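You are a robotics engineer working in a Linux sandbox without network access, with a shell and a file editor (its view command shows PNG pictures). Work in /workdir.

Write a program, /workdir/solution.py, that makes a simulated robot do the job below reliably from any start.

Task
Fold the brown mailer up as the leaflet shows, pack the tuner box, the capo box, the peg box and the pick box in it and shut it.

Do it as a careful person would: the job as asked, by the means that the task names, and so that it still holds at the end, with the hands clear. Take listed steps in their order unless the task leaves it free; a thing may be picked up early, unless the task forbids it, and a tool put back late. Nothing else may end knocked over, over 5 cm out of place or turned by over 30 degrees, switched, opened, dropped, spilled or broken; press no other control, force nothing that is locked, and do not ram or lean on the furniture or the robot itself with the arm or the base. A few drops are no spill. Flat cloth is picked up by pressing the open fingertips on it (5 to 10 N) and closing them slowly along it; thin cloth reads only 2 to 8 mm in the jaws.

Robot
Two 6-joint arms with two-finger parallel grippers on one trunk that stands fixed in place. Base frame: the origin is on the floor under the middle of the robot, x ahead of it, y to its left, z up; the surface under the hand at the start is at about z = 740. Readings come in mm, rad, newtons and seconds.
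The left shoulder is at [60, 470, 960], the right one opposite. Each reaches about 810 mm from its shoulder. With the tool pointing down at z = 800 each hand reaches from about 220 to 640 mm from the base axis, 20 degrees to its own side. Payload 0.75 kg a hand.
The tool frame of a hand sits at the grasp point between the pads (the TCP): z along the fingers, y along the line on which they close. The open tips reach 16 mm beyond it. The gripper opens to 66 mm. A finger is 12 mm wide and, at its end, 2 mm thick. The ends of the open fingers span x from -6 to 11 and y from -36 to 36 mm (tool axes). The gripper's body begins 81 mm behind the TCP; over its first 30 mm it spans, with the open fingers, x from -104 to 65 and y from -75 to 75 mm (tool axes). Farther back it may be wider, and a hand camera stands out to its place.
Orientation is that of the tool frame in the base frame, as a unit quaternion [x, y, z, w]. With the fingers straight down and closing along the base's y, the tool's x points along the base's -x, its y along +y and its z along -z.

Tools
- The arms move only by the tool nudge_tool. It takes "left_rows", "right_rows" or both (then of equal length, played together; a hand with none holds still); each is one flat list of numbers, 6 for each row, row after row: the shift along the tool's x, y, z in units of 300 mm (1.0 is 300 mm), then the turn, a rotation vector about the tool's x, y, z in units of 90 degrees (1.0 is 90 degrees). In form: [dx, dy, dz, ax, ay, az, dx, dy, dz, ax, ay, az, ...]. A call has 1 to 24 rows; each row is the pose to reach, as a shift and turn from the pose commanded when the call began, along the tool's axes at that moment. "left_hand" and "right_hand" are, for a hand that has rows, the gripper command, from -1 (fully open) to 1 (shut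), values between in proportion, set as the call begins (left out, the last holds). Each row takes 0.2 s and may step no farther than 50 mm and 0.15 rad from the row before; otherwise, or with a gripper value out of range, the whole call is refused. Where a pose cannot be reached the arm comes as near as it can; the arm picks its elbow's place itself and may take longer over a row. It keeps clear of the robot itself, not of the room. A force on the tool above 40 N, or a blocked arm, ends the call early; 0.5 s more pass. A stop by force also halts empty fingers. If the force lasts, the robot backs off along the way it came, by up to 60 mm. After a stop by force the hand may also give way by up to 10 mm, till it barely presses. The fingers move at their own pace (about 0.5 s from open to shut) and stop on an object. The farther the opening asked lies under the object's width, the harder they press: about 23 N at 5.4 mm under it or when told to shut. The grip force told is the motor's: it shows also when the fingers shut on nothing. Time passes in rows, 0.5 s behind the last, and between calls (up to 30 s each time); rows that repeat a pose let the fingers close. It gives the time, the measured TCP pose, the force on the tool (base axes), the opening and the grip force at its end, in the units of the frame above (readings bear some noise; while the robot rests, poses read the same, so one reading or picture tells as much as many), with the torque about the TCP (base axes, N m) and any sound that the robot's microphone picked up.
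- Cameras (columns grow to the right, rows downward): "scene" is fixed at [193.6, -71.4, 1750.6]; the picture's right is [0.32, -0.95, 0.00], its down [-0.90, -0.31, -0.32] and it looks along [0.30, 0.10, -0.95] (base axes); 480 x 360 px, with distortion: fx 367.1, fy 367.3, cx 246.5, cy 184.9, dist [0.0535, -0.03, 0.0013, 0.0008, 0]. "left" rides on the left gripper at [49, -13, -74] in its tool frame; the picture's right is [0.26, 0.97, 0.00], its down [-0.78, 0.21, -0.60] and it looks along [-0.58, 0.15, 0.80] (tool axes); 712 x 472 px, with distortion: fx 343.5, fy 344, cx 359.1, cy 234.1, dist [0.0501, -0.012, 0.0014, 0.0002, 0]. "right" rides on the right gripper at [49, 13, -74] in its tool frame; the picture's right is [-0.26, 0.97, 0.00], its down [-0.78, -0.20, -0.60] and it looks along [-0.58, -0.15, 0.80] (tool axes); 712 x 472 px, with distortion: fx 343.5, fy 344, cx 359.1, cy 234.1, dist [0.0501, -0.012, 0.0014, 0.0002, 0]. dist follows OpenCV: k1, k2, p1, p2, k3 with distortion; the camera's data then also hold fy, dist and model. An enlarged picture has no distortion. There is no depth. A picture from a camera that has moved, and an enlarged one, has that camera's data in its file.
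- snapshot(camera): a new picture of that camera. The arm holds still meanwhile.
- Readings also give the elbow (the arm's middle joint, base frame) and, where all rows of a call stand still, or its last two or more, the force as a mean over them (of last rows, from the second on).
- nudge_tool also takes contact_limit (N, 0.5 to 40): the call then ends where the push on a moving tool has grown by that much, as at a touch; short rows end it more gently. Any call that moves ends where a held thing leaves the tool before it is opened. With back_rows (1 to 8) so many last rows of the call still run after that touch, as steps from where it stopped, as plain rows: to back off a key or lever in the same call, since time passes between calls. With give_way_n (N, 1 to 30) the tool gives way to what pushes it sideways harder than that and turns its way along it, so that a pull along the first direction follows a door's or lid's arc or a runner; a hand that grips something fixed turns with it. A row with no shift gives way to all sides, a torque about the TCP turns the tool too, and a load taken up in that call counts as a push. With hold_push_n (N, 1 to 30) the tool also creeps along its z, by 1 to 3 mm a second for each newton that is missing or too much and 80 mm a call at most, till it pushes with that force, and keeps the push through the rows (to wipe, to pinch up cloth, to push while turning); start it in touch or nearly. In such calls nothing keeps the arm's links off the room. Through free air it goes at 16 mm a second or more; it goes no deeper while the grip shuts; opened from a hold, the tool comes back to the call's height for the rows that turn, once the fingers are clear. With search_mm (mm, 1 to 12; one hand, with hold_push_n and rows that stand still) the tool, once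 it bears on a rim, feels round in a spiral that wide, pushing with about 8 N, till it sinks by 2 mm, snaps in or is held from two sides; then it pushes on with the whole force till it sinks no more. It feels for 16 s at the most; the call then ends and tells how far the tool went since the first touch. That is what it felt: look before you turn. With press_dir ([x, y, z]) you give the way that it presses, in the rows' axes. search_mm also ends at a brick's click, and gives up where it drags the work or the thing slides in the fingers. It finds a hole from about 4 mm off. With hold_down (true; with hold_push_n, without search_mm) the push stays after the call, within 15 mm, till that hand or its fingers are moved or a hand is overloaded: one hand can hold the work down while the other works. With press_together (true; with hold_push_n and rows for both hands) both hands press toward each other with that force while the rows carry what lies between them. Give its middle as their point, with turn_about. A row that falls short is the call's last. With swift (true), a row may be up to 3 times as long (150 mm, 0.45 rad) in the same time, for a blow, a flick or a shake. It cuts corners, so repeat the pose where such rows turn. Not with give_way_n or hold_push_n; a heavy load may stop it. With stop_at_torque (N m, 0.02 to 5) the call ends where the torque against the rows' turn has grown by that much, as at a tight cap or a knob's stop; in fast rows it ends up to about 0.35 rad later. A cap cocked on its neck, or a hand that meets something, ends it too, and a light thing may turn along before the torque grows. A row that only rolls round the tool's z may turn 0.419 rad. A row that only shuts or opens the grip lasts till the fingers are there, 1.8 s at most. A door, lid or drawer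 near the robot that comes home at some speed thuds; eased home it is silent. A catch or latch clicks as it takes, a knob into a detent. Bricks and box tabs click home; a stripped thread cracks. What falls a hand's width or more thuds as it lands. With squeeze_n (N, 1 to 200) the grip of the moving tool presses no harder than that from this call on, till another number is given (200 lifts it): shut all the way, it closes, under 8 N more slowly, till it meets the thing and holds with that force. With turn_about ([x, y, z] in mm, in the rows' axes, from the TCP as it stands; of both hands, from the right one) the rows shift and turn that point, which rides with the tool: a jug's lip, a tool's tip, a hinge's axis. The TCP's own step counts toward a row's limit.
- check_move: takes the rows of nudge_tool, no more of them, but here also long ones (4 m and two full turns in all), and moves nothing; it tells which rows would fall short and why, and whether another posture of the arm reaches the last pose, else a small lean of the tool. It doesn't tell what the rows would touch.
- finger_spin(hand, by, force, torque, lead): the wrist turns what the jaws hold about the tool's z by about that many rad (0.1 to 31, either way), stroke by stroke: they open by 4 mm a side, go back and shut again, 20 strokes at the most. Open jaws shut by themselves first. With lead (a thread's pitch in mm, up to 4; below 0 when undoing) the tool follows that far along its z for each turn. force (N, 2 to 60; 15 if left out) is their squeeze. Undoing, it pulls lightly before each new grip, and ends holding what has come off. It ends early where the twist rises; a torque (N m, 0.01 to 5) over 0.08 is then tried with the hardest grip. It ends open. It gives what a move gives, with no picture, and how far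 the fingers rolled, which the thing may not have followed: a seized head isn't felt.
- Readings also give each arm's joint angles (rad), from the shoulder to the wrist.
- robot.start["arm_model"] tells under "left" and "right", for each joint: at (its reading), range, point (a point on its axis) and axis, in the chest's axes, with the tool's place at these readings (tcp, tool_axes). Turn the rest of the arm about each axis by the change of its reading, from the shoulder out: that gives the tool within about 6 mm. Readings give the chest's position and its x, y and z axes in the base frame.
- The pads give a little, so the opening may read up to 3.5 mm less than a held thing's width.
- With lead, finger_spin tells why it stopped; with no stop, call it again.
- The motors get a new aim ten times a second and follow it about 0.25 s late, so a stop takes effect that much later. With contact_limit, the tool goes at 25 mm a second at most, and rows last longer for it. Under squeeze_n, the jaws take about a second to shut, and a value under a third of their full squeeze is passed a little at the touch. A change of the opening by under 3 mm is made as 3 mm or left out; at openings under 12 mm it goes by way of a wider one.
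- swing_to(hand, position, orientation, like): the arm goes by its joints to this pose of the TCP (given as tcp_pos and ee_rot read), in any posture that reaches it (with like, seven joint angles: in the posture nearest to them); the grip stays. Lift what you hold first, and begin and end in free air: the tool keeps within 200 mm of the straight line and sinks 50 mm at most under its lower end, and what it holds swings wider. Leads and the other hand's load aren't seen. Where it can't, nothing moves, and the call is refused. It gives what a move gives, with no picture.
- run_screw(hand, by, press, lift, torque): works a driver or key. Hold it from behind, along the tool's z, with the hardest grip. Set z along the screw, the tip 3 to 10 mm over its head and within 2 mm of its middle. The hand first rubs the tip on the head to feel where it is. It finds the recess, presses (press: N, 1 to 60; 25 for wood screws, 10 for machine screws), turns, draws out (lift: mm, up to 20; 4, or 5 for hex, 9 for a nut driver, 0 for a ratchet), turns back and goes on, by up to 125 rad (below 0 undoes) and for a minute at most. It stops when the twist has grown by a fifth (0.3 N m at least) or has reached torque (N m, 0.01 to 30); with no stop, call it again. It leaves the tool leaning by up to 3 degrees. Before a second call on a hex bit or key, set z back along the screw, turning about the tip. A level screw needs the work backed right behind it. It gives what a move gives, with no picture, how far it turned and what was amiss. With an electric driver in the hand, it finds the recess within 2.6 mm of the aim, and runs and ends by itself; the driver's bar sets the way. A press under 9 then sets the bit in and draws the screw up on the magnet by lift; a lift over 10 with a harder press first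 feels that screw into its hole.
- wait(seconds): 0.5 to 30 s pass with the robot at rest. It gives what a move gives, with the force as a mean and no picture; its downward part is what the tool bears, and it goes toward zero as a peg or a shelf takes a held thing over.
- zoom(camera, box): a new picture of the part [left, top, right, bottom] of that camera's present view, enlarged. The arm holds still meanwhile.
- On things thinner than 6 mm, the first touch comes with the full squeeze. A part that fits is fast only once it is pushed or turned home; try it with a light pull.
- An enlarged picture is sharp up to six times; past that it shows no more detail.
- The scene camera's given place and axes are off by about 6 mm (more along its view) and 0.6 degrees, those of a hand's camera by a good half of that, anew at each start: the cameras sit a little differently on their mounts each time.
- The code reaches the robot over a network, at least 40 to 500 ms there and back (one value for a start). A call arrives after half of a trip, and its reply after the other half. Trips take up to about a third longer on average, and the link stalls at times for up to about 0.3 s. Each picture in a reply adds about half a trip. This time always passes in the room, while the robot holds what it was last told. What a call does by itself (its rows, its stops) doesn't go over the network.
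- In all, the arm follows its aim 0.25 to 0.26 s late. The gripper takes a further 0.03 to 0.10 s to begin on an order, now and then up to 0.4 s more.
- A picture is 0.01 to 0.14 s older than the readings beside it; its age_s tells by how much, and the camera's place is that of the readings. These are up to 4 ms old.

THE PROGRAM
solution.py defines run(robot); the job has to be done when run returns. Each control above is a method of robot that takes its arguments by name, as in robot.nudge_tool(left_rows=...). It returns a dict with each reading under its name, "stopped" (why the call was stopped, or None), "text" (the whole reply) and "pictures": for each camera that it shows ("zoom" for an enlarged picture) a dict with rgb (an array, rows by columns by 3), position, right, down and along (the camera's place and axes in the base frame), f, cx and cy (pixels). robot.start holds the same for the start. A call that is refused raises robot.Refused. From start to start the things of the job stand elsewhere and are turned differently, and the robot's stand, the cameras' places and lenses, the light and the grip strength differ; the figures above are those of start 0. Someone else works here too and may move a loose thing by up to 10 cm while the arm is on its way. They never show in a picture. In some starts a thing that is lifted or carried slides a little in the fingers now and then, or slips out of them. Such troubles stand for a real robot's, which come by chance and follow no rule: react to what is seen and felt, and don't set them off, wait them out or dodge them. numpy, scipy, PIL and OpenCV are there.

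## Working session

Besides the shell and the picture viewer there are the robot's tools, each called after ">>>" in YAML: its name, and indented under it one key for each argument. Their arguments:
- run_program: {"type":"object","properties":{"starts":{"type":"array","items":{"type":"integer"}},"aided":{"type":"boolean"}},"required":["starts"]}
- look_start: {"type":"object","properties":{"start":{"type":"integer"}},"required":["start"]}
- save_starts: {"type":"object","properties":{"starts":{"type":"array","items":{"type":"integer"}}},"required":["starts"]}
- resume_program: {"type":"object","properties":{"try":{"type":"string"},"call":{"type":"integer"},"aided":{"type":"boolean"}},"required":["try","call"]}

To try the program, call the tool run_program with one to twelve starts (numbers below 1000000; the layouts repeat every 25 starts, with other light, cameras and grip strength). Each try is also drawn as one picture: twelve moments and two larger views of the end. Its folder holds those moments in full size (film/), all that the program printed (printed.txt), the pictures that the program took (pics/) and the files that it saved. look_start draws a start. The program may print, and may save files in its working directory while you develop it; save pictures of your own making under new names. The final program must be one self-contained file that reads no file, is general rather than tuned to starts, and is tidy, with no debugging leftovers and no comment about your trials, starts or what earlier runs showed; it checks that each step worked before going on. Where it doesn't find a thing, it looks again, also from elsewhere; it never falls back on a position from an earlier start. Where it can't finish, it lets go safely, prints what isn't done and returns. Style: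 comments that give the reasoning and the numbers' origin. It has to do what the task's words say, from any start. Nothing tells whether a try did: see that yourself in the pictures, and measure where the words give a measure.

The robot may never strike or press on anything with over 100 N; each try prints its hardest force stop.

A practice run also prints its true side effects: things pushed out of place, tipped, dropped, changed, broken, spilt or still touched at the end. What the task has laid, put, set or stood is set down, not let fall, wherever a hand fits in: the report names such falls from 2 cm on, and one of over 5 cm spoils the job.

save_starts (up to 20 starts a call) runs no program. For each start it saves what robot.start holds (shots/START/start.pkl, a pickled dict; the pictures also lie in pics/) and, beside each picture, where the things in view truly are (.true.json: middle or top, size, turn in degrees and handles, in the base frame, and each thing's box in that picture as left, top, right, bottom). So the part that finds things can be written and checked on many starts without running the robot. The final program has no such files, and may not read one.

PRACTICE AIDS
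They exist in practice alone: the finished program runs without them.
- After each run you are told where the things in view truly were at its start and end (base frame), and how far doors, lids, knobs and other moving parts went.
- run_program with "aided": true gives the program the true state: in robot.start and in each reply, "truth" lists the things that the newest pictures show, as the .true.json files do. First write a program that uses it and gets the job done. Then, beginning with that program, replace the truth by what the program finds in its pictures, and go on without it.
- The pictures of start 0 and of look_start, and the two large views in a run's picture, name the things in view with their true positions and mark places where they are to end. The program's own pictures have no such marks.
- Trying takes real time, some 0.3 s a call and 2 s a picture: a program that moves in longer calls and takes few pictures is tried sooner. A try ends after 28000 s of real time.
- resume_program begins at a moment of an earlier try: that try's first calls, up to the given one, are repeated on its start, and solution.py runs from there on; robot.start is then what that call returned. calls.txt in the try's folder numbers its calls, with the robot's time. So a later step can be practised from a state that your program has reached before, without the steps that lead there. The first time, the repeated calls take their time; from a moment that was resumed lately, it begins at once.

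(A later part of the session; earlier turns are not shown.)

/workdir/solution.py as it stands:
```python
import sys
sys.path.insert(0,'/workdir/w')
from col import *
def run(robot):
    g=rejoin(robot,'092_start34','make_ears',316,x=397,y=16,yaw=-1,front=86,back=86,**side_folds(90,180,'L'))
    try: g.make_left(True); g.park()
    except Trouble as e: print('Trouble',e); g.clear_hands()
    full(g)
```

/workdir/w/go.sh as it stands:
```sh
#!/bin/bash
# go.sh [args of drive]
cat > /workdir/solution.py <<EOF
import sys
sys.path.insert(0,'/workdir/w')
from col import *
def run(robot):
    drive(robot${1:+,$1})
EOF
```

```bash
cd /workdir/w; cat src/f_fold.py
```

```text
from e_look import *
# --------------------------------------------------------------------------
# The front and back wall. Poses are given in the mailer's axes as for the
# left hand. A crease folded to 42, 84, 105 or 146 degrees comes to rest at
# about 18, 43, 54 or 86, which sets how far each one is taken.
# --------------------------------------------------------------------------
U, V = np.array([1.0, 0, 0]), np.array([0, 1.0, 0])
OPEN, SHUT = 66.0, 0.0                 # jaw openings; card between the jaws reads 2 to 3
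TIP = np.array([2.5, 0, 16])           # the shut fingertips, in the tool's axes
SLIDING = 0.5                          # friction of card on the table; the pads' on card is 0.9
LEVEL = -2.5                           # the jaws' tilt with one tip on the card, one on the table
PRESS = -13 * UP                       # keeps a fingertip in place against a pinch of 8.5 N
# Where the mailer has to lie: far enough out for the left hand to clear the deck at the
# front wall, near enough for the right hand to reach the flat lid.
FOR_FRONT = dict(x=342.0, y=72.0, yaw=-8.0)
FOR_BACK = dict(x=345.0, y=55.0, yaw=2.0)


def finger(width, which=1):
    """The inner edge of one fingertip, in the tool's axes."""
    return TIP + [0, which * width / 2, 0]


def leaning(out, back=0.0, jaws=V):
    """Fingers down, the wrist leaning `out` degrees to the hand's side and `back` toward the robot."""
    return frame([sin(back) / cos(back), -sin(out) / cos(out), -1], jaws)


def spot(panel, flat, **angles):
    """Where a point of the flat blank gets to at these fold angles, in the mailer's axes."""
    R, t = Mailer(angles).placed()[panel]
    return R @ flat + t - TABLE * UP


class Folder(Eyes):

    def at(self, side, uvz, R, tip=TIP, push=NO_PUSH):
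        """The pose that puts a tool point at uvz on the mailer as it now lies."""
        return self.mailer.tcp(side, uvz, R, tip, np.asarray(push, float))

    def slide(self, goal):
        """Drag the mailer with a fingertip each side; they grip it better than the table does."""
        R, press = leaning(30), 4.0
        self.swing({s: [self.at(s, (0, 122, 70), R)] for s in HAND}, jaws={s: SHUT for s in HAND})
        self.move({s: [self.at(s, (0, 122, z), R, push=-f * UP) for z, f in ((10, 0), (CARD, 0), (CARD, press))] for s in HAND})
        start, ways = self.mailer, {s: [] for s in HAND}
        for t in np.linspace(0, 1, 6):
            self.mailer = start.but(**{k: start[k] + t * (goal[k] - start[k]) for k in POSE})
            for s in HAND:
                ways[s].append(self.at(s, (0, 122, CARD), R, push=-press * UP))
        for s, way in ways.items():
            steps = np.diff([pose.p for pose in way], axis=0)
            ways[s] = [Pose(p, R, push + SLIDING * press * step / (np.linalg.norm(step) + 0.1))
                       for (p, R, push), step in zip(way, [steps[0], *steps])]
        self.move(ways, step=8)
        R = leaning(30)
        self.move({s: [self.at(s, (0, 122, z), R) for z in (CARD, 10, 70)] for s in HAND})

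    def shift(self, by):
        """The mailer has been dragged this far along its own axes."""
        x, y, _ = self.mailer.point(by)
        self.mailer = self.mailer.but(x=x, y=y)

    def note(self, side, tag='', tip=TIP):
        pass

    def hold(self, side, u, v, out=45, force=7):
        """Pin the mailer down with shut fingertips."""
        R = leaning(out)
        self.swing({side: [self.at(side, (u, v, 50), R)]}, jaws={side: SHUT})
        self.move({side: [self.at(side, (u, v, z), R, push=-f * UP) for z, f in ((10, 0), (CARD + 1, 0), (CARD + 1, force))]})

    def lift_off(self, side):
        """Take the press off first, so that the fingertips don't drag the mailer as they rise."""
        now = self.arm[side].aim()
        self.move({side: [moved(now, by * UP) for by in (0, 12, 50)]})

    def tip_at(self, side, tip=TIP):
        """Where a tool point is, in the mailer's axes as for the left hand."""
        p, R = self.arm[side].pose()
        return self.mailer.local(p + R @ (tip * [1, side, 1])) * [1, side, 1]

    def tip_aimed(self, side):
        """Like tip_at, for where the fingertips were sent."""
        p, R, _ = self.arm[side].aim()
        return self.mailer.local(p + R @ TIP) * [1, side, 1]

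    def pinch_pose(self, side, pinned, out, tilt, width, push=NO_PUSH, roll=1, back=0):
        """The inner fingertip at `pinned`, the outer one farther out and `tilt` degrees up."""
        jaws = out * cos(tilt) + UP * sin(tilt)
        R = frame((out * sin(tilt) - UP * cos(tilt)) * cos(back) + U * sin(back), roll * jaws)
        return self.at(side, pinned + jaws * (width + 2) / 2, R, push=push)

    def take_edge(self, side, crease, out, r, roll, back, most):
        """One fingertip pressed down just behind a flat panel's crease, the other against its cut edge.

        The panel reaches r from the crease in the direction `out`. `most` is the tilt that the hand
        has to be able to reach from there. Returns where the first fingertip is."""
        pinned, wide, snug = np.array([*crease, CARD]) - 5 * out, r + 9, r + 3

        def pose(by, tilt, width, push=NO_PUSH):
            return self.pinch_pose(side, pinned + by, out, tilt, width, push, roll, back)

        way = [pose(z * UP, -4, wide, -f * UP) for z, f in ((80, 0), (10, 0), (1.5, 0), (1.5, 2.5))]
        self.swing({side: way + [pose(0, most, wide - 20)]}, jaws={side: wide})
        self.move({side: way[1:]})
        self.note(side, 'down')
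        # Under a firm press the tips can't slide, so the edge is sought first, 4 mm beyond where it should be.
        felt = self.tip_at(side)[2] - self.tip_aimed(side)[2]
        self.move({side: [pose((1.5 + felt) * UP - by * out, -4, width, -UP - 0.4 * by * out) for by, width in ((0, wide), (4, snug), (4, snug))]},
                  step=3, jaws={side: snug}, squeeze_n=8.5)
        self.note(side, 'at edge')
        pinned += out * ((self.tip_at(side) - pinned) @ out - self.arm[side].width / 2 - 1)
        self.move({side: [pose(0, LEVEL, snug, PRESS - 2 * out)]})
        self.note(side, 'pressed')
        return pinned

    def raise_panel(self, side, crease, out, r, angle=0, roll=1, stages=5):
        """Work a panel up until it stands between the shut jaws of one hand. Returns whether it stayed in them.

        The pinched panel is tilted about the pressed fingertip. It springs back only part of the way,
        so the next pinch is narrower, and from about 35 degrees closing the jaws stands it up.
        The squeeze stays far below what would buckle the card edge to edge."""
        arm, level, press = self.arm[side], LEVEL, PRESS

        def tilt(first, last, width, push, **options):
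            steps = np.linspace(first, last, 2 + int(abs(last - first) / 8))[1:]
            self.move({side: [self.pinch_pose(side, pinned, out, t, width, push, roll) for t in steps]}, **options)

        pinned = self.take_edge(side, crease, out, r, roll, 0, 54)
        for _ in range(stages):
            self.grip({side: r - 12 if angle < 8 else SHUT}, squeeze_n=8.5 if angle < 28 else 14)
            self.grip({side: r - 12 if angle < 8 else SHUT})
            self.note(side, 'pinched')
            width = arm.width
            if width < 35:
                break
            if width > r - 6:
                pinned = pinned + out * ((self.tip_at(side) - pinned) @ out - width / 2 - 1)
            tilt(level, 54, width, press - 3 * out, turn=0.05)
            self.note(side, 'up')
            if arm.width < (r - 14 if angle < 8 else 1):
                return False
            width = arm.width
            tilt(54, 25, width, 0.8 * press, turn=0.05)
            tilt(25, level, min(width + 8, OPEN), 0.8 * press, jaws={side: min(width + 8, OPEN)})
            self.move({side: [self.arm[side].aim()._replace(push=press)]})
            self.note(side, 'level')
            angle += 18
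        else:
            return True
        pinned = pinned + out * ((self.tip_at(side) - pinned) @ out - CARD / 2 - 1)
        self.move({side: [self.pinch_pose(side, pinned, out, level, CARD, 0.5 * press, roll)]}, squeeze_n=200, step=4)
        self.note(side, 'shut')
        return True

    def fork_pose(self, side, crease, out, angle, r=10, push=NO_PUSH, roll=-1, mailer=None):
        """The jaws astride a panel that stands at this angle, their tips r from its crease."""
        radial = out * cos(angle) + UP * sin(angle)
        R = frame(-radial, roll * (out * sin(angle) - UP * cos(angle)))
        return (mailer or self.mailer).tcp(side, np.array([*crease, HINGE_Z]) + r * radial, R, TIP, np.array(push, float))

    def lid_grip(self, mailer, push=NO_PUSH, short=0, pitch=0, tip=TIP, at=(WALL_U + 88, 72)):
        """The right hand astride the side edge of the lid, near its crease, and `short` mm drawn back."""
        R = frame(-(V * cos(26) + U * sin(26)) * cos(pitch) - UP * sin(pitch), UP)
        return mailer.riding(RIGHT, 'lid', at, R, tip + [0, 0, short], mailer.axes() @ push)

    def fold_front(self):
        """Make the front wall stand, and end with it in the left hand."""
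        angle = self.mailer['front']
        if angle < 55:
            if not self.raise_panel(LEFT, (-WALL_U, 60), -U, 56.5, angle, roll=-1):
                raise Trouble('the front wall slipped from the fingers')
            self.shift((self.tip_at(LEFT)[0] + WALL_U) * U)
        else:
            fork = [self.fork_pose(LEFT, (-WALL_U, 60), -U, a, r) for a, r in ((angle, 110), (angle, 12), (90, 5))]
            self.swing({LEFT: fork}, jaws={LEFT: 50})
            self.move({LEFT: fork[1:]})
        self.mailer['front'] = 86
        self.overfold_front()

    def overfold_front(self, most=153):
        """The right hand pins the floor; the left one's outer finger presses the wall down toward it."""
        width, R = 34, frame(-UP, U)
        outer = finger(width + 2, -1)

        def pose(angle, push=0, r=42):
            flat = np.array([-WALL_U - r, 60, -CARD / 2])
            at = spot('front', flat, front=angle)
            return self.at(LEFT, at, R, outer, push * (spot('front', flat + UP, front=angle) - at))

        self.hold(RIGHT, 22, 50, 35, 12)
        self.note(RIGHT, 'pinned')
        self.move({LEFT: [pose(86, 0, 6), pose(86)]}, jaws={LEFT: width})
        self.note(LEFT, 'outside', outer)
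        self.mailer['front'] = most
        self.move({LEFT: [pose(a, f) for a, f in ((95, 1.5), (110, 2.5), (125, 3), (138, 4), (most, 6))]}, step=7)
        self.note(LEFT, 'over', outer)
        # The force tells the angle better than the fingertip's place does: 148 degrees take
        # 14.5 N. The arm bears down with its push, and 1.5 N for each mm that it falls short.
        push = 6
        for _ in range(3):
            short = self.tip_at(LEFT, outer)[2] - self.tip_aimed(LEFT)[2]
            push = np.clip(push + 1.3 * (14.5 - push - 1.5 * short), 5, 20)
            self.move({LEFT: [pose(most, push)]})
            self.note(LEFT, 'over', outer)
        self.robot.wait(seconds=6)              # a crease sets while it is held
        self.mailer['front'] = 92
        self.move({LEFT: [pose(a) for a in (140, 122, 104, 84)]})
        self.note(LEFT, 'back', outer)
        self.move({LEFT: [self.fork_pose(LEFT, (-WALL_U, 60), -U, 90, r) for r in (40, 5)]})
        self.grip({LEFT: SHUT}, squeeze_n=200)
        self.note(LEFT, 'gripped')
        if not 1 < self.arm[LEFT].width < 6:
            raise Trouble('the fingers missed the front wall')
        self.lift_off(RIGHT)

    def fold_back(self):
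        """Make the back wall stand, by the lid that hangs on it.

        The lid leaves no edge to pinch against. So the left hand lifts the mailer by its front
        wall, the right one slips a finger under the lid and takes over, and the left fingertips
        then press the floor back down, which breaks the crease."""
        self.shift((self.tip_at(LEFT)[0] + WALL_U) * U)
        at = self.tip_at(LEFT)
        # Raising the front wall has shifted the mailer; the hand takes it back before it lifts.
        start = self.mailer = self.mailer.but(x=FOR_FRONT['x'] + 1, y=FOR_FRONT['y'])

        def fork(angle, lift=0, push=NO_PUSH, r=0):
            p, R, push = self.fork_pose(LEFT, at[:2], -U, angle, at[2] - HINGE_Z + r, push)
            return Pose(p + lift * UP, R, push)

        def scoop(v):
            return self.lid_grip(start, pitch=36, tip=finger(50, -1) - [0, 5, 0], at=(WALL_U + 88 + (v - 72) * 0.3, v))

        def carry(pitch, push=NO_PUSH, **state):
            self.mailer = start.but(**state)
            return self.lid_grip(self.mailer, push, pitch=pitch, tip=finger(50, -1) + [0, 1.5, 0], at=(WALL_U + 88, 68))

        self.move({LEFT: [fork(90), fork(92, 60, UP)]}, step=6)
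        self.note(LEFT, 'lifted')
        p, R, _ = scoop(145)
        self.swing({RIGHT: [(p + 70 * UP, R)] + [self.lid_grip(start.but(back=a)) for a in (30, 60, 90, 120)]}, jaws={RIGHT: 50})
        self.move({RIGHT: [scoop(145), scoop(100)]}, step=6)
        self.note(RIGHT, 'under', finger(50, -1))
        self.move({LEFT: [fork(86)], RIGHT: [carry(10, tipped=19)]}, step=5, turn=0.05)
        self.note(RIGHT, 'carried', finger(50, -1))
        self.grip({LEFT: 34})
        self.move({LEFT: [fork(88, r=80)]})
        R = leaning(8, 27, -V)
        self.swing({LEFT: [start.tcp(LEFT, (15, -10, z), R, TIP) for z in (110, 0)]}, jaws={LEFT: SHUT})
        self.move({LEFT: [start.tcp(LEFT, (15, -10, 30), R, TIP)]})
        self.note(LEFT, 'over')
        for tipped, back, force in ((12, 15, 5), (6, 30, 7), (0, 48, 9)):
            way = {RIGHT: [carry(6, 2 * UP, tipped=tipped, back=back)],
                   LEFT: [start.tcp(LEFT, (15, -10, CARD + 72 * sin(tipped)), R, TIP, -force * UP)]}
            self.move(way, step=4)
            self.note(LEFT, 'break'); self.note(RIGHT, 'break', finger(50, -1))
        self.mailer = start.but(back=56)
        self.move({RIGHT: [self.lid_grip(self.mailer)]}, step=8, jaws={RIGHT: SHUT}, squeeze_n=200)
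        self.note(RIGHT, 'gripped')
        if not 1 < self.arm[RIGHT].width < 6:
            raise Trouble('the fingers missed the lid')
        for a, f in ((66, 1), (76, 2), (86, 4), (96, 6)):
            self.mailer = start.but(back=a)
            self.move({RIGHT: [self.lid_grip(self.mailer, np.array([-2.5, 1, -f]))],
                       LEFT: [start.tcp(LEFT, (15, -10, CARD), R, TIP, np.array([1, -1, -9]))]}, step=6, turn=0.05)
            self.note(RIGHT, 'up')
        # Past upright the left hand is in the way; from there on, pushing down through the wall holds the floor.
        drag = np.array([-2, 0, -6])
        self.move({RIGHT: [self.lid_grip(self.mailer, drag)],
                   LEFT: [start.tcp(LEFT, at, R, TIP) for at in ((15, -10, CARD), (11, -10, 15), (-20, 20, 120))]})
        self.park(LEFT)
        self.note(RIGHT, 'alone')
        for back in (106, 116, 126, 136, 146):
            t = min(1, (back - 96) / 30)
            self.mailer = start.but(back=back, **{k: start[k] + t * (FOR_BACK[k] - start[k]) for k in POSE})
            self.move({RIGHT: [self.lid_grip(self.mailer, drag, pitch=(106 - back) / 5)]}, step=6, turn=0.05)
            self.note(RIGHT, 'drag')
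        self.robot.wait(seconds=8)
        self.note(RIGHT, 'held')
        self.move({RIGHT: [self.lid_grip(self.mailer.but(back=a), drag * (a - 85) / 50) for a in (130, 115, 100, 87)]})
        self.note(RIGHT, 'back')
        self.mailer['back'] = 86
        self.grip({RIGHT: 30})
        self.move({RIGHT: [self.lid_grip(self.mailer, short=75)]})
        self.note(RIGHT, 'off')
```

```bash
cd /workdir/w; python -c "import col" && ./go.sh && cat /workdir/solution.py; cat t7.py; cat lg.sh l2.sh
```

```text
import sys
sys.path.insert(0,'/workdir/w')
from col import *
def run(robot):
    drive(robot)
import re,glob,sys
for d in sorted(sum((glob.glob(f'/workdir/runs/{p}_*') for p in sys.argv[1:]),[])):
    try: L=open(d+'/printed.txt').read().split('\n')
    except: continue
    def g(tag,side,keys,idx=-1):
        ls=[l for l in L if re.match(r'\s*\d+ %s %s '%(tag,side),l)]
        if tag in('let go','under','raised','pinch','low'): pass
        if not ls: return '-'
        l=ls[idx] if -len(ls)<=idx<len(ls) else ls[-1]
        return '/'.join((re.search(r' %s=(-?\d+)'%k,l) or [0,'?'])[1] for k in keys)
    def presses(side):
        n=0;on=False
        for l in L:
            if re.match(r'\s*\d+ low %s '%side,l): on=True
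            if re.match(r'\s*\d+ top %s '%side,l): break
            if on and re.match(r'\s*\d+ pressed %s '%side,l): n+=1
        return n
    print(d[-11:],'before',g('behind wall','l',['front','back'],0),'push',g('stood','l',['back'],0),g('stood','l',['front'],1),'after',g('planted','l',['front','back','fEL','bEL'],0),'raised',g('let go','l',['front','back'],0),'top',g('pinch','l',['topL','front','back'],2),'n',presses('l'),'| R',g('pinch','r',['topR','front','back'],2),presses('r'))
#!/bin/bash
# lg.sh run [grep pattern] [width]
grep -v '^\.\.\.' /workdir/runs/$1/printed.txt | sed -E 's/wing[LR]=-?[0-2] //g; s/  +/ /g; s/\[ /[/g; s/\. / /g; s/\.\]/]/g; s/ sq [0-9.]+//' | grep -E "${2:-.}" | grep -v '^ *$' | cut -c1-${3:-165}
#!/bin/bash
/workdir/w/lg.sh $1 "${2:-.}" 400 | sed -E 's/(bE|fE|in|out|top|frontear|backear|outer|inner)[LR]=[0-9]+ //g' | grep -v '^== ' | cut -c1-${3:-170}
```

>>> run_program:
  starts: [34,40,41,42,43,44]
  aided: true

```text
start 34: the program ran to its end; ended at 875 s after 316 calls; force stops 1, the hardest at 40 N; side effects: none; picture: runs/096_start34/film.png
truly, at the start (base frame, mm): brown mailer middle [333.0, 53.0, 741.0], turned -71.0 degrees; tuner box middle [425.0, 302.0, 750.0], turned -100.0 degrees; brown mailer inside top [337.0, 54.0, 743.0], turned -71.0 degrees; capo box middle [651.0, 290.0, 749.0], turned -103.0 degrees; peg box middle [523.0, -220.0, 750.0], turned -90.0 degrees; pick box middle [569.0, -300.0, 749.0], turned -111.0 degrees; brown mailer left back ear middle [373.0, 188.0, 741.0], turned to 0.0 degrees (shut 90.0, open 0.0); brown mailer left outer wall middle [293.0, 168.0, 741.0], turned to -0.0 degrees (shut 90.0, open 0.0); brown mailer back wall middle [412.0, 81.0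, 741.0], turned to -0.0 degrees (shut 90.0, open 0.0); brown mailer left lid wing middle [457.0, 205.0, 741.0], turned to 0.0 degrees (shut 90.0, open 0.0); brown mailer left wall top middle [282.0, 198.0, 741.0], turned to 0.0 degrees (shut 90.0, open 0.0); brown mailer left inner wall middle [272.0, 228.0, 741.0], turned to 0.0 degrees (shut 90.0, open 0.0); brown mailer right front ear middle [293.0, -82.0, 741.0], turned to -0.0 degrees (shut 90.0, open 0.0); brown mailer right inner wall middle [394.0, -122.0, 741.0], turned to 0.0 degrees (shut 90.0, open 0.0); brown mailer right wall top middle [384.0, -92.0, 741.0], turned to 0.0 degrees (shut 90.0, open 0.0); brown mailer lid middle [490.0, 108.0, 741.0], turned to -0.0 degrees (shut 90.0, open 0.0)
truly, at the end (base frame, mm): brown mailer middle [402.0, 2.0, 741.0], turned -94.0 degrees; tuner box middle [389.0, 411.0, 750.0], turned -89.0 degrees; brown mailer inside top [406.0, 1.0, 743.0], turned -94.0 degrees; capo box middle [489.0, 412.0, 749.0], turned -89.0 degrees; peg box middle [396.0, -401.0, 750.0], turned -89.0 degrees; pick box middle [496.0, -401.0, 749.0], turned -89.0 degrees; brown mailer right inner wall middle [387.0, -183.0, 742.0], turned to -0.1 degrees (shut 90.0, open 0.0); brown mailer left inner wall middle [416.0, 184.0, 751.0], turned to 20.0 degrees (shut 90.0, open 0.0); brown mailer right wall top middle [390.0, -152.0, 742.0], turned to 0.2 degrees (shut 90.0, open 0.0); brown mailer right lid wing middle [476.0, -107.0, 850.0], turned to -1.0 degrees (shut 90.0, open 0.0); brown mailer left wall top middle [413.0, 155.0, 742.0], turned to -0.3 degrees (shut 90.0, open 0.0); brown mailer right front ear middle [358.0, -90.0, 772.0], turned to 78.6 degrees (shut 90.0, open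 0.0); brown mailer right outer wall middle [392.0, -120.0, 742.0], turned to 0.0 degrees (shut 90.0, open 0.0); brown mailer left front ear middle [372.0, 94.0, 772.0], turned to 89.6 degrees (shut 90.0, open 0.0); brown mailer left lid wing middle [492.0, 98.0, 850.0], turned to 0.1 degrees (shut 90.0, open 0.0); brown mailer right back ear middle [433.0, -93.0, 774.0], turned to 85.9 degrees (shut 90.0, open 0.0)
truly, parts that move: brown mailer left back ear turns from 90 (shut) to 0 (open) degrees: 0 at the start, -10.4 to 134.5 on the way, 78.5 at the end; brown mailer left outer wall turns from 90 (shut) to 0 (open) degrees: -0 at the start, -0.1 to 1.8 on the way, 0 at the end; brown mailer back wall turns from 90 (shut) to 0 (open) degrees: -0 at the start, -0.1 to 146.4 on the way, 76 at the end; brown mailer left lid wing turns from 90 (shut) to 0 (open) degrees: 0 at the start, 0 to 0.1 on the way, 0.1 at the end; brown mailer left wall top turns from 90 (shut) to 0 (open) degrees: 0 at the start, -0.9 to 1 on the way, -0.3 at the end; brown mailer left inner wall turns from 90 (shut) to 0 (open) degrees: 0 at the start, 0 to 46 on the way, 20 at the end; brown mailer right front ear turns from 90 (shut) to 0 (open) degrees: -0 at the start, -66.4 to 147.8 on the way, 78.6 at the end; brown mailer right inner wall turns from 90 (shut) to 0 (open) degrees: 0 at the start, -0.1 to 0 on the way, -0.1 at the end
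 185.    2.2] lag [-0.  -5.7 -0.6] F [-1.  4. 23.] w 57.9 sq 7.4 back=76 bEL=79 bER=86 front=80 fEL=90 fER=79 inL=20 @402,2,-4
306 up l tip [ -2.  178.5  14.5] lag [-1.  -3.8  2.6] F [-1. 11. 23.] w 50.1 sq 5.3 back=76 bEL=79 bER=86 front=80 fEL=90 fER=79 inL=44 @402,2,-4
307 level l tip [ -1.4 185.3   2.6] lag [-1.6 -5.9 -1. ] F [ 2.  1. 19.] w 59.8 sq 0.1 back=76 bEL=79 bER=86 front=80 fEL=90 fER=79 inL=20 @402,2,-4
XX 308 ['make_left:93', 'make_side:79', 'stand_walls:80', 'swing:311']
Trouble: the left hand cannot work at [595. 188. 927.]



                                                                                                                                                                                                                                                                                                                                                                                                                                                                                                                                                                                                                                                                                                                                                                                                                                                                                                                                                                                                                                                                                                                                                                                                                                                                                                                                                                                                                                                                                                                                                            
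get_ready@45 make_room@85 make_end_walls@169 make_ears@213 [make_left@230: the left hand cannot work at [592. 191. 927.]] [make_left@256: the left hand cannot work at [593. 190. 927.]] [make_left@282: the left hand cannot work at [595. 188. 927.]] [make_left@308: the left hand cannot work at [595. 188. 927.]] GAVE UP make_left
back=76 bEL=78 bER=86 flap=0 front=80 fEL=90 fER=79 inL=20 inR=-0 lid=-0 outL=0 outR=0 topL=-0 topR=0 wingL=0 wingR=-1

start 40: the program ran to its end; ended at 285 s after 127 calls; force stops 0; side effects: none; picture: runs/096_start40/film.png
truly, at the start (base frame, mm): brown mailer middle [355.0, 20.0, 741.0], turned -122.0 degrees; tuner box middle [364.0, 298.0, 750.0], turned -91.0 degrees; brown mailer inside top [358.0, 18.0, 743.0], turned -122.0 degrees; capo box middle [560.0, 249.0, 749.0], turned -71.0 degrees; peg box middle [582.0, -216.0, 750.0], turned -81.0 degrees; pick box middle [498.0, -253.0, 749.0], turned -75.0 degrees; brown mailer left front ear middle [346.0, 161.0, 741.0], turned to -0.0 degrees (shut 90.0, open 0.0); brown mailer left wall top middle [437.0, 150.0, 741.0], turned to 0.0 degrees (shut 90.0, open 0.0); brown mailer left outer wall middle [420.0, 123.0, 741.0], turned to -0.0 degrees (shut 90.0, open 0.0); brown mailer left inner wall middle [454.0, 176.0, 741.0], turned to 0.0 degrees (shut 90.0, open 0.0); brown mailer front wall middle [284.0, 65.0, 741.0], turned to 0.0 degrees (shut 90.0, open 0.0); brown mailer left back ear middle [486.0, 72.0, 741.0], turned to 0.0 degrees (shut 90.0, open 0.0); brown mailer right back ear middle [364.0, -121.0, 741.0], turned to 0.0 degrees (shut 90.0, open 0.0); brown mailer right wall top middle [273.0, -110.0, 741.0], turned to 0.0 degrees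 (shut 90.0, open 0.0); brown mailer right inner wall middle [256.0, -137.0, 741.0], turned to 0.0 degrees (shut 90.0, open 0.0); brown mailer right outer wall middle [290.0, -83.0, 741.0], turned to -0.0 degrees (shut 90.0, open 0.0)
truly, at the end (base frame, mm): brown mailer middle [355.0, 20.0, 741.0], turned -122.0 degrees; tuner box middle [396.0, 403.0, 750.0], turned -90.0 degrees; brown mailer inside top [358.0, 18.0, 743.0], turned -122.0 degrees; capo box middle [498.0, 403.0, 749.0], turned -91.0 degrees; peg box middle [495.0, -409.0, 750.0], turned -91.0 degrees; pick box middle [394.0, -409.0, 749.0], turned -91.0 degrees; brown mailer left front ear middle [346.0, 161.0, 741.0], turned to -0.0 degrees (shut 90.0, open 0.0); brown mailer right inner wall middle [256.0, -137.0, 741.0], turned to 0.0 degrees (shut 90.0, open 0.0); brown mailer left inner wall middle [454.0, 176.0, 741.0], turned to 0.0 degrees (shut 90.0, open 0.0); brown mailer right wall top middle [273.0, -110.0, 741.0], turned to 0.0 degrees (shut 90.0, open 0.0); brown mailer right back ear middle [364.0, -121.0, 741.0], turned to 0.0 degrees (shut 90.0, open 0.0); brown mailer right lid wing middle [441.0, -156.0, 741.0], turned to 0.0 degrees (shut 90.0, open 0.0); brown mailer left wall top middle [437.0, 150.0, 741.0], turned to 0.0 degrees (shut 90.0, open 0.0); brown mailer left outer wall middle [420.0, 123.0, 741.0], turned to -0.0 degrees (shut 90.0, open 0.0); brown mailer right outer wall middle [290.0, -83.0, 741.0], turned to -0.0 degrees (shut 90.0, open 0.0); brown mailer front wall middle [284.0, 65.0, 741.0], turned to 0.0 degrees (shut 90.0, open 0.0)
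truly, parts that move: brown mailer left front ear turns from 90 (shut) to 0 (open) degrees: -0 at the start, -0 to -0 on the way, -0 at the end; brown mailer left wall top turns from 90 (shut) to 0 (open) degrees: 0 at the start, 0 to 0 on the way, 0 at the end; brown mailer left outer wall turns from 90 (shut) to 0 (open) degrees: -0 at the start, -0 to -0 on the way, -0 at the end; brown mailer left inner wall turns from 90 (shut) to 0 (open) degrees: 0 at the start, 0 to 0 on the way, 0 at the end; brown mailer front wall turns from 90 (shut) to 0 (open) degrees: 0 at the start, 0 to 0 on the way, 0 at the end; brown mailer left back ear turns from 90 (shut) to 0 (open) degrees: 0 at the start, 0 to 0 on the way, 0 at the end; brown mailer right back ear turns from 90 (shut) to 0 (open) degrees: 0 at the start, 0 to 0 on the way, 0 at the end; brown mailer right wall top turns from 90 (shut) to 0 (open) degrees: 0 at the start, 0 to 0 on the way, 0 at the end
', 'bring_to:22', 'slide:45', 'move:291', 'follow:176']
Trouble: the right hand cannot reach [291. -89. 764.]
109 TRACK/4 x=357.5 yaw=-32.1 y=22.8 front=2 agree 0.98/6559 0.93/13149 | TRUE  @355,20,-32
XX 110 ['make_end_walls:41', 'bring_to:22', 'slide:45', 'move:291', 'follow:176']
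Trouble: the right hand cannot reach [291. -89. 764.]
120 TRACK/4 x=357.6 yaw=-32.0 y=22.8 front=2 agree 0.98/6556 0.93/13283 | TRUE  @355,20,-32
XX 121 ['make_end_walls:41', 'bring_to:22', 'slide:45', 'move:291', 'follow:176']
Trouble: the right hand cannot reach [291. -89. 764.]



                                                                                                                                                                                                                                                                                                                                                                                                                                                                                                                                                                                                                                                                                                                                                                                                                                                                                                                                                                                                                                                                                                                                                                                                                                                                                                                                                                                                                                                                                                                                                            
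get_ready@45 make_room@85 [make_end_walls@88: the right hand cannot reach [291. -89. 764.]] [make_end_walls@99: the right hand cannot reach [291. -89. 764.]] [make_end_walls@110: the right hand cannot reach [291. -89. 764.]] [make_end_walls@121: the right hand cannot reach [291. -89. 764.]] GAVE UP make_end_walls
back=-0 bEL=0 bER=0 flap=-0 front=0 fEL=-0 fER=-0 inL=0 inR=0 lid=-0 outL=-0 outR=-0 topL=0 topR=0 wingL=0 wingR=0

start 41: the program ran to its end; ended at 946 s after 329 calls; force stops 0; side effects: none; picture: runs/096_start41/film.png
truly, at the start (base frame, mm): brown mailer middle [322.0, 95.0, 741.0], turned -101.0 degrees; tuner box middle [548.0, 300.0, 750.0], turned -76.0 degrees; brown mailer inside top [326.0, 94.0, 743.0], turned -101.0 degrees; capo box middle [479.0, 255.0, 749.0], turned -61.0 degrees; peg box middle [644.0, -200.0, 750.0], turned -66.0 degrees; pick box middle [425.0, -171.0, 749.0], turned -105.0 degrees; brown mailer left outer wall middle [346.0, 214.0, 741.0], turned to -0.0 degrees (shut 90.0, open 0.0); brown mailer left wall top middle [352.0, 246.0, 741.0], turned to 0.0 degrees (shut 90.0, open 0.0); brown mailer left back ear middle [425.0, 191.0, 741.0], turned to 0.0 degrees (shut 90.0, open 0.0); brown mailer left inner wall middle [358.0, 276.0, 741.0], turned to 0.0 degrees (shut 90.0, open 0.0); brown mailer left front ear middle [263.0, 223.0, 741.0], turned to -0.0 degrees (shut 90.0, open 0.0); brown mailer right inner wall middle [286.0, -87.0, 741.0], turned to 0.0 degrees (shut 90.0, open 0.0); brown mailer right wall top middle [292.0, -56.0, 741.0], turned to 0.0 degrees (shut 90.0, open 0.0); brown mailer right outer wall middle [299.0, -25.0, 741.0], turned to -0.0 degrees (shut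 90.0, open 0.0); brown mailer back wall middle [405.0, 78.0, 741.0], turned to -0.0 degrees (shut 90.0, open 0.0); brown mailer right front ear middle [219.0, -1.0, 741.0], turned to -0.0 degrees (shut 90.0, open 0.0)
truly, at the end (base frame, mm): brown mailer middle [404.0, 1.0, 741.0], turned -93.0 degrees; tuner box middle [494.0, 405.0, 750.0], turned -90.0 degrees; brown mailer inside top [408.0, 1.0, 743.0], turned -93.0 degrees; capo box middle [394.0, 405.0, 749.0], turned -90.0 degrees; peg box middle [497.0, -408.0, 750.0], turned -90.0 degrees; pick box middle [397.0, -409.0, 749.0], turned -90.0 degrees; brown mailer left inner wall middle [413.0, 184.0, 753.0], turned to 23.5 degrees (shut 90.0, open 0.0); brown mailer right inner wall middle [394.0, -184.0, 742.0], turned to -0.1 degrees (shut 90.0, open 0.0); brown mailer right wall top middle [396.0, -152.0, 742.0], turned to 0.1 degrees (shut 90.0, open 0.0); brown mailer right lid wing middle [477.0, -105.0, 851.0], turned to -0.3 degrees (shut 90.0, open 0.0); brown mailer left wall top middle [411.0, 155.0, 742.0], turned to 0.3 degrees (shut 90.0, open 0.0); brown mailer left lid wing middle [487.0, 100.0, 851.0], turned to 0.1 degrees (shut 90.0, open 0.0); brown mailer left front ear middle [372.0, 93.0, 773.0], turned to 90.6 degrees (shut 90.0, open 0.0); brown mailer right front ear middle [363.0, -88.0, 773.0], turned to 87.5 degrees (shut 90.0, open 0.0); brown mailer right outer wall middle [398.0, -120.0, 742.0], turned to 0.0 degrees (shut 90.0, open 0.0); brown mailer left outer wall middle [410.0, 123.0, 742.0], turned to 0.0 degrees (shut 90.0, open 0.0)
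truly, parts that move: brown mailer left outer wall turns from 90 (shut) to 0 (open) degrees: -0 at the start, -0.1 to 1.6 on the way, 0 at the end; brown mailer left wall top turns from 90 (shut) to 0 (open) degrees: 0 at the start, -1.2 to 1.7 on the way, 0.3 at the end; brown mailer left back ear turns from 90 (shut) to 0 (open) degrees: 0 at the start, -11.4 to 3.2 on the way, 3.1 at the end; brown mailer left inner wall turns from 90 (shut) to 0 (open) degrees: 0 at the start, 0 to 48.9 on the way, 23.5 at the end; brown mailer left front ear turns from 90 (shut) to 0 (open) degrees: -0 at the start, -64.8 to 153.9 on the way, 90.6 at the end; brown mailer right inner wall turns from 90 (shut) to 0 (open) degrees: 0 at the start, -0.1 to 0 on the way, -0.1 at the end; brown mailer right wall top turns from 90 (shut) to 0 (open) degrees: 0 at the start, 0 to 0.4 on the way, 0.1 at the end; brown mailer right outer wall turns from 90 (shut) to 0 (open) degrees: -0 at the start, -0.3 to 1.4 on the way, 0 at the end
81.9   1.6] lag [ 0.3 -3.6  0.1] F [-0.  2. 17.] w 56.4 sq 6.1 back=78 bEL=3 bER=86 front=80 fEL=91 fER=88 inL=22 @403,1,-3
319 up l tip [ -3.4 176.   13.8] lag [ 0.4 -3.1  2.9] F [-1. 11. 21.] w 49.8 sq 5.8 back=78 bEL=3 bER=86 front=80 fEL=91 fER=88 inL=49 topL=1 @403,1,-3
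320 level l tip [ -3.7 183.4   1.8] lag [ 0.7 -5.1 -0.1] F [ 1.  1. 18.] w 59.6 sq 0.1 back=78 bEL=3 bER=86 front=80 fEL=91 fER=88 inL=24 @403,1,-3
XX 321 ['make_left:93', 'make_side:79', 'stand_walls:80', 'swing:311']
Trouble: the left hand cannot work at [587. 198. 927.]



                                                                                                                                                                                                                                                                                                                                                                                                                                                                                                                                                                                                                                                                                                                                                                                                                                                                                                                                                                                                                                                                                                                                                                                                                                                                                                                                                                                                                                                                                                                                                            
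get_ready@46 make_room@107 make_end_walls@182 make_ears@226 [make_left@243: the left hand cannot work at [584. 198. 927.]] [make_left@269: the left hand cannot work at [585. 199. 927.]] [make_left@295: the left hand cannot work at [586. 198. 927.]] [make_left@321: the left hand cannot work at [587. 198. 927.]] GAVE UP make_left
back=78 bEL=3 bER=86 flap=1 front=80 fEL=91 fER=88 inL=24 inR=-0 lid=0 outL=0 outR=0 topL=0 topR=0 wingL=0 wingR=-0

start 42: the program ran to its end; ended at 920 s after 330 calls; force stops 1, the hardest at 40 N; side effects: none; picture: runs/096_start42/film.png
truly, at the start (base frame, mm): brown mailer middle [342.0, 0.0, 741.0], turned -77.0 degrees; tuner box middle [411.0, 323.0, 750.0], turned -53.0 degrees; brown mailer inside top [346.0, 1.0, 743.0], turned -77.0 degrees; capo box middle [539.0, 193.0, 749.0], turned -61.0 degrees; peg box middle [636.0, -310.0, 750.0], turned -118.0 degrees; pick box middle [568.0, -296.0, 749.0], turned -87.0 degrees; brown mailer left wall top middle [306.0, 150.0, 741.0], turned to 0.0 degrees (shut 90.0, open 0.0); brown mailer left inner wall middle [299.0, 180.0, 741.0], turned to 0.0 degrees (shut 90.0, open 0.0); brown mailer left outer wall middle [313.0, 119.0, 741.0], turned to -0.0 degrees (shut 90.0, open 0.0); brown mailer left back ear middle [395.0, 131.0, 741.0], turned to 0.0 degrees (shut 90.0, open 0.0); brown mailer left front ear middle [235.0, 92.0, 741.0], turned to -0.0 degrees (shut 90.0, open 0.0); brown mailer left lid wing middle [480.0, 139.0, 741.0], turned to 0.0 degrees (shut 90.0, open 0.0); brown mailer back wall middle [424.0, 20.0, 741.0], turned to -0.0 degrees (shut 90.0, open 0.0); brown mailer front wall middle [260.0, -19.0, 741.0], turned to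 0.0 degrees (shut 90.0, open 0.0); brown mailer lid middle [504.0, 39.0, 741.0], turned to -0.0 degrees (shut 90.0, open 0.0); brown mailer right outer wall middle [370.0, -119.0, 741.0], turned to -0.0 degrees (shut 90.0, open 0.0)
truly, at the end (base frame, mm): brown mailer middle [405.0, -4.0, 741.0], turned -95.0 degrees; tuner box middle [397.0, 405.0, 750.0], turned -90.0 degrees; brown mailer inside top [409.0, -4.0, 743.0], turned -95.0 degrees; capo box middle [499.0, 407.0, 749.0], turned -90.0 degrees; peg box middle [497.0, -409.0, 750.0], turned -90.0 degrees; pick box middle [397.0, -406.0, 749.0], turned -91.0 degrees; brown mailer right inner wall middle [388.0, -188.0, 742.0], turned to -0.1 degrees (shut 90.0, open 0.0); brown mailer left inner wall middle [422.0, 179.0, 751.0], turned to 20.1 degrees (shut 90.0, open 0.0); brown mailer right wall top middle [391.0, -157.0, 742.0], turned to 0.1 degrees (shut 90.0, open 0.0); brown mailer right lid wing middle [477.0, -114.0, 850.0], turned to -1.0 degrees (shut 90.0, open 0.0); brown mailer right front ear middle [361.0, -96.0, 772.0], turned to 76.6 degrees (shut 90.0, open 0.0); brown mailer left wall top middle [420.0, 149.0, 742.0], turned to -0.4 degrees (shut 90.0, open 0.0); brown mailer right outer wall middle [394.0, -125.0, 742.0], turned to 0.0 degrees (shut 90.0, open 0.0); brown mailer left front ear middle [379.0, 89.0, 772.0], turned to 90.0 degrees (shut 90.0, open 0.0); brown mailer left lid wing middle [496.0, 91.0, 850.0], turned to 0.1 degrees (shut 90.0, open 0.0); brown mailer right back ear middle [435.0, -98.0, 774.0], turned to 86.1 degrees (shut 90.0, open 0.0)
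truly, parts that move: brown mailer left wall top turns from 90 (shut) to 0 (open) degrees: 0 at the start, -1 to 0.9 on the way, -0.4 at the end; brown mailer left inner wall turns from 90 (shut) to 0 (open) degrees: 0 at the start, -0.1 to 45.5 on the way, 20.1 at the end; brown mailer left outer wall turns from 90 (shut) to 0 (open) degrees: -0 at the start, -0.1 to 1.7 on the way, -0 at the end; brown mailer left back ear turns from 90 (shut) to 0 (open) degrees: 0 at the start, -10.2 to 3.3 on the way, 3.2 at the end; brown mailer left front ear turns from 90 (shut) to 0 (open) degrees: -0 at the start, -66.2 to 153 on the way, 90 at the end; brown mailer left lid wing turns from 90 (shut) to 0 (open) degrees: 0 at the start, 0 to 0.1 on the way, 0.1 at the end; brown mailer back wall turns from 90 (shut) to 0 (open) degrees: -0 at the start, -0.1 to 146.4 on the way, 76.6 at the end; brown mailer front wall turns from 90 (shut) to 0 (open) degrees: 0 at the start, 0 to 157.1 on the way, 81.9 at the end
8.0 back=77 bEL=3 bER=86 front=82 fEL=90 fER=77 inL=20 @405,-4,-5
320 up l tip [ -2.8 178.   14.8] lag [-0.2 -4.1  2.4] F [-3. 14. 23.] w 50.3 sq 7.6 back=77 bEL=3 bER=86 front=82 fEL=90 fER=77 inL=44 @405,-4,-5
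321 level l tip [ -2.8 185.2   2.2] lag [-0.2 -7.  -0.5] F [-4.  5. 19.] w 59.7 sq 0.1 back=77 bEL=3 bER=86 front=82 fEL=90 fER=77 inL=20 @405,-4,-5
XX 322 ['make_left:93', 'make_side:79', 'stand_walls:80', 'swing:311']
Trouble: the left hand cannot work at [596. 186. 927.]



                                                                                                                                                                                                                                                                                                                                                                                                                                                                                                                                                                                                                                                                                                                                                                                                                                                                                                                                                                                                                                                                                                                                                                                                                                                                                                                                                                                                                                                                                                                                                            
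get_ready@45 make_room@85 [make_end_walls@103: the move was stopped: a row fell short] make_end_walls@183 make_ears@227 [make_left@244: the left hand cannot work at [593. 189. 927.]] [make_left@270: the left hand cannot work at [593. 190. 927.]] [make_left@296: the left hand cannot work at [595. 187. 927.]] [make_left@322: the left hand cannot work at [596. 186. 927.]] GAVE UP make_left
back=77 bEL=3 bER=86 flap=0 front=82 fEL=90 fER=77 inL=20 inR=-0 lid=-0 outL=-0 outR=0 topL=-0 topR=0 wingL=0 wingR=-1

start 43: the program ran to its end; ended at 1388 s after 467 calls; force stops 0; side effects: none; picture: runs/096_start43/film.png
truly, at the start (base frame, mm): brown mailer middle [335.0, 63.0, 741.0], turned -85.0 degrees; tuner box middle [410.0, 318.0, 750.0], turned -73.0 degrees; brown mailer inside top [339.0, 63.0, 743.0], turned -85.0 degrees; capo box middle [515.0, 324.0, 749.0], turned -103.0 degrees; peg box middle [667.0, -271.0, 750.0], turned -94.0 degrees; pick box middle [432.0, -187.0, 749.0], turned -87.0 degrees; brown mailer left back ear middle [406.0, 185.0, 741.0], turned to 0.0 degrees (shut 90.0, open 0.0); brown mailer left outer wall middle [323.0, 184.0, 741.0], turned to -0.0 degrees (shut 90.0, open 0.0); brown mailer left wall top middle [320.0, 216.0, 741.0], turned to 0.0 degrees (shut 90.0, open 0.0); brown mailer left inner wall middle [317.0, 247.0, 741.0], turned to 0.0 degrees (shut 90.0, open 0.0); brown mailer right outer wall middle [346.0, -59.0, 741.0], turned to -0.0 degrees (shut 90.0, open 0.0); brown mailer right wall top middle [349.0, -90.0, 741.0], turned to 0.0 degrees (shut 90.0, open 0.0); brown mailer right inner wall middle [352.0, -121.0, 741.0], turned to 0.0 degrees (shut 90.0, open 0.0); brown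 mailer left lid wing middle [491.0, 181.0, 741.0], turned to 0.0 degrees (shut 90.0, open 0.0); brown mailer back wall middle [418.0, 71.0, 741.0], turned to -0.0 degrees (shut 90.0, open 0.0); brown mailer right front ear middle [263.0, -59.0, 741.0], turned to -0.0 degrees (shut 90.0, open 0.0)
truly, at the end (base frame, mm): brown mailer middle [451.0, -19.0, 741.0], turned -95.0 degrees; brown mailer right wall top middle [443.0, -109.0, 798.0], turned to 93.5 degrees (shut 90.0, open 0.0); brown mailer right outer wall middle [442.0, -112.0, 770.0], turned to 89.5 degrees (shut 90.0, open 0.0); brown mailer right inner wall middle [443.0, -105.0, 770.0], turned to 85.8 degrees (shut 90.0, open 0.0); brown mailer right lid wing middle [444.0, -101.0, 775.0], turned to 88.9 degrees (shut 90.0, open 0.0); brown mailer left wall top middle [459.0, 71.0, 798.0], turned to 93.2 degrees (shut 90.0, open 0.0); brown mailer left front ear middle [427.0, 74.0, 769.0], turned to 89.5 degrees (shut 90.0, open 0.0); brown mailer left outer wall middle [459.0, 74.0, 770.0], turned to 89.5 degrees (shut 90.0, open 0.0); brown mailer left inner wall middle [458.0, 67.0, 770.0], turned to 86.1 degrees (shut 90.0, open 0.0); brown mailer left lid wing middle [458.0, 63.0, 775.0], turned to 88.9 degrees (shut 90.0, open 0.0)
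truly, parts that move: brown mailer left back ear turns from 90 (shut) to 0 (open) degrees: 0 at the start, -11 to 147.5 on the way, 89.5 at the end; brown mailer left outer wall turns from 90 (shut) to 0 (open) degrees: -0 at the start, -0.1 to 90.5 on the way, 89.5 at the end; brown mailer left wall top turns from 90 (shut) to 0 (open) degrees: 0 at the start, -0.8 to 97.5 on the way, 93.2 at the end; brown mailer left inner wall turns from 90 (shut) to 0 (open) degrees: 0 at the start, -0.1 to 107.4 on the way, 86.1 at the end; brown mailer right outer wall turns from 90 (shut) to 0 (open) degrees: -0 at the start, -0.1 to 90.4 on the way, 89.5 at the end; brown mailer right wall top turns from 90 (shut) to 0 (open) degrees: 0 at the start, -1.1 to 98.4 on the way, 93.5 at the end; brown mailer right inner wall turns from 90 (shut) to 0 (open) degrees: 0 at the start, -0.1 to 101.3 on the way, 85.8 at the end; brown mailer left lid wing turns from 90 (shut) to 0 (open) degrees: 0 at the start, 0 to 90.8 on the way, 88.9 at the end
 -2.3  7.7] F [ 3. -5.  5.] w 45.3 sq 0.1 back=91 flap=88 front=89 inR=86 lid=91 outR=90 topL=93 topR=94 wingL=89 wingR=89 @451,-19,-5
461 off l tip [-36.9 -58.8 118.2] lag [ 0.  -1.1  7.8] F [-1.  1. -3.] w 45.4 sq 0.1 back=91 flap=88 front=89 inR=86 lid=91 outR=90 topL=93 topR=94 wingL=89 wingR=89 @451,-19,-5
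467 TRACK/4 x=453.6 yaw=-4.7 y=-17.1 front=89 back=91 frontearR=90 backearR=90 frontearL=90 backearL=90 outerL=90 topL=90 innerL=90 outerR=90 topR=90 innerR=90 flap=89 lid=86 wingL=88 wingR=88 agree 0.53/0 0.69/23398 | TRUE bEL=90 fEL=90 inL=86 inR=86 outL=90 outR=90 topL=93 topR=94 wingL=89 wingR=89 @451,-19,-5
== mark shut call 467
## shut 126s bEL=90 fEL=90 inL=86 inR=86 outL=90 outR=90 topL=93 topR=94 wingL=89 wingR=89 @451,-19,-5



                                                                                                                                                                                                                                                                                                                                                                                                                                                                                                                                                                                                                                                                                                                                                                                                                                                                                                                                                                                                                                                                                                                                                                                                                                                                                                                                                                                                                                                                                                                                                            
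get_ready@45 make_room@92 make_end_walls@167 make_ears@211 make_left@281 make_right@344 fill@409 make_flap@430 shut@467
back=91 bEL=90 bER=90 flap=88 front=89 fEL=90 fER=90 inL=86 inR=86 lid=91 outL=90 outR=90 topL=93 topR=94 wingL=89 wingR=89

start 44: the program ran to its end; ended at 1206 s after 463 calls; force stops 0; side effects: none; picture: runs/096_start44/film.png
truly, at the start (base frame, mm): brown mailer middle [316.0, 9.0, 741.0], turned -107.0 degrees; tuner box middle [514.0, 287.0, 750.0], turned -89.0 degrees; brown mailer inside top [320.0, 8.0, 743.0], turned -107.0 degrees; capo box middle [692.0, 242.0, 749.0], turned -107.0 degrees; peg box middle [521.0, -232.0, 750.0], turned -109.0 degrees; pick box middle [442.0, -276.0, 749.0], turned -98.0 degrees; brown mailer right back ear middle [362.0, -125.0, 741.0], turned to 0.0 degrees (shut 90.0, open 0.0); brown mailer right outer wall middle [281.0, -108.0, 741.0], turned to -0.0 degrees (shut 90.0, open 0.0); brown mailer right wall top middle [271.0, -139.0, 741.0], turned to 0.0 degrees (shut 90.0, open 0.0); brown mailer right inner wall middle [262.0, -169.0, 741.0], turned to 0.0 degrees (shut 90.0, open 0.0); brown mailer right lid wing middle [446.0, -138.0, 741.0], turned to 0.0 degrees (shut 90.0, open 0.0); brown mailer right front ear middle [204.0, -77.0, 741.0], turned to -0.0 degrees (shut 90.0, open 0.0); brown mailer back wall middle [397.0, -16.0, 741.0], turned to -0.0 degrees (shut 90.0, open 0.0); brown mailer lid middle [475.0, -39.0, 741.0], turned to -0.0 degrees (shut 90.0, open 0.0); brown mailer front wall middle [236.0, 33.0, 741.0], turned to 0.0 degrees (shut 90.0, open 0.0); brown mailer left front ear middle [270.0, 142.0, 741.0], turned to -0.0 degrees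 (shut 90.0, open 0.0)
truly, at the end (base frame, mm): brown mailer middle [454.0, -21.0, 741.0], turned -96.0 degrees; brown mailer right front ear middle [364.0, -114.0, 766.0], turned to -61.5 degrees (shut 90.0, open 0.0); brown mailer right wall top middle [445.0, -111.0, 798.0], turned to 93.5 degrees (shut 90.0, open 0.0); brown mailer left front ear middle [385.0, 88.0, 766.0], turned to -60.3 degrees (shut 90.0, open 0.0); brown mailer right outer wall middle [444.0, -115.0, 770.0], turned to 89.5 degrees (shut 90.0, open 0.0); brown mailer right lid wing middle [445.0, -103.0, 776.0], turned to 88.8 degrees (shut 90.0, open 0.0); brown mailer right inner wall middle [445.0, -107.0, 770.0], turned to 85.8 degrees (shut 90.0, open 0.0); brown mailer left wall top middle [463.0, 68.0, 798.0], turned to 90.6 degrees (shut 90.0, open 0.0); brown mailer left outer wall middle [463.0, 72.0, 770.0], turned to 89.5 degrees (shut 90.0, open 0.0); brown mailer left inner wall middle [463.0, 64.0, 770.0], turned to 88.7 degrees (shut 90.0, open 0.0); brown mailer left lid wing middle [462.0, 60.0, 776.0], turned to 88.9 degrees (shut 90.0, open 0.0)
truly, parts that move: brown mailer right back ear turns from 90 (shut) to 0 (open) degrees: 0 at the start, -20.8 to 146.9 on the way, 89.5 at the end; brown mailer right outer wall turns from 90 (shut) to 0 (open) degrees: -0 at the start, -0.2 to 90.4 on the way, 89.5 at the end; brown mailer right wall top turns from 90 (shut) to 0 (open) degrees: 0 at the start, -0.9 to 98.5 on the way, 93.5 at the end; brown mailer right inner wall turns from 90 (shut) to 0 (open) degrees: 0 at the start, -0.1 to 105 on the way, 85.8 at the end; brown mailer right lid wing turns from 90 (shut) to 0 (open) degrees: 0 at the start, -8.3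 to 91.2 on the way, 88.8 at the end; brown mailer right front ear turns from 90 (shut) to 0 (open) degrees: -0 at the start, -75.5 to 0.1 on the way, -61.5 at the end; brown mailer back wall turns from 90 (shut) to 0 (open) degrees: -0 at the start, -0.1 to 145.2 on the way, 91.3 at the end; brown mailer lid turns from 90 (shut) to 0 (open) degrees: -0 at the start, -6.1 to 90.7 on the way, 90.7 at the end
.1] F [-8.  8.  6.] w 46.4 sq 0.4 back=91 flap=89 front=84 fER=-62 inR=86 lid=91 outR=90 topR=94 wingL=89 wingR=89 @453,-21,-6
457 off l tip [-35.9 -59.1 121. ] lag [-0.9 -0.9  5. ] F [-0.  0. -4.] w 46.1 sq 0.1 back=91 flap=89 front=84 fER=-62 inR=86 lid=91 outR=90 topL=91 topR=94 wingR=89 @454,-21,-6
463 TRACK/4 x=454.7 yaw=-5.1 y=-13.8 front=89 back=91 frontearR=90 backearR=90 frontearL=90 backearL=90 outerL=90 topL=90 innerL=90 outerR=90 topR=90 innerR=90 flap=89 lid=99 wingL=88 wingR=88 agree 0.72/5652 0.62/24487 | TRUE fEL=-60 fER=-62 inL=89 inR=86 outL=90 outR=90 topL=91 topR=94 wingL=89 wingR=89 @454,-21,-6
== mark shut call 463
## shut 112s fEL=-60 fER=-62 inL=89 inR=86 outL=90 outR=90 topL=91 topR=94 wingL=89 wingR=89 @454,-21,-6



                                                                                                                                                                                                                                                                                                                                                                                                                                                                                                                                                                                                                                                                                                                                                                                                                                                                                                                                                                                                                                                                                                                                                                                                                                                                                    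                                                                                                                                                                                                                                                                        
get_ready@45 make_room@85 make_end_walls@160 make_ears@204 make_left@277 make_right@340 fill@405 make_flap@426 shut@463
back=91 bEL=90 bER=90 flap=89 front=84 fEL=-60 fER=-62 inL=89 inR=86 lid=91 outL=90 outR=90 topL=91 topR=94 wingL=89 wingR=89
```

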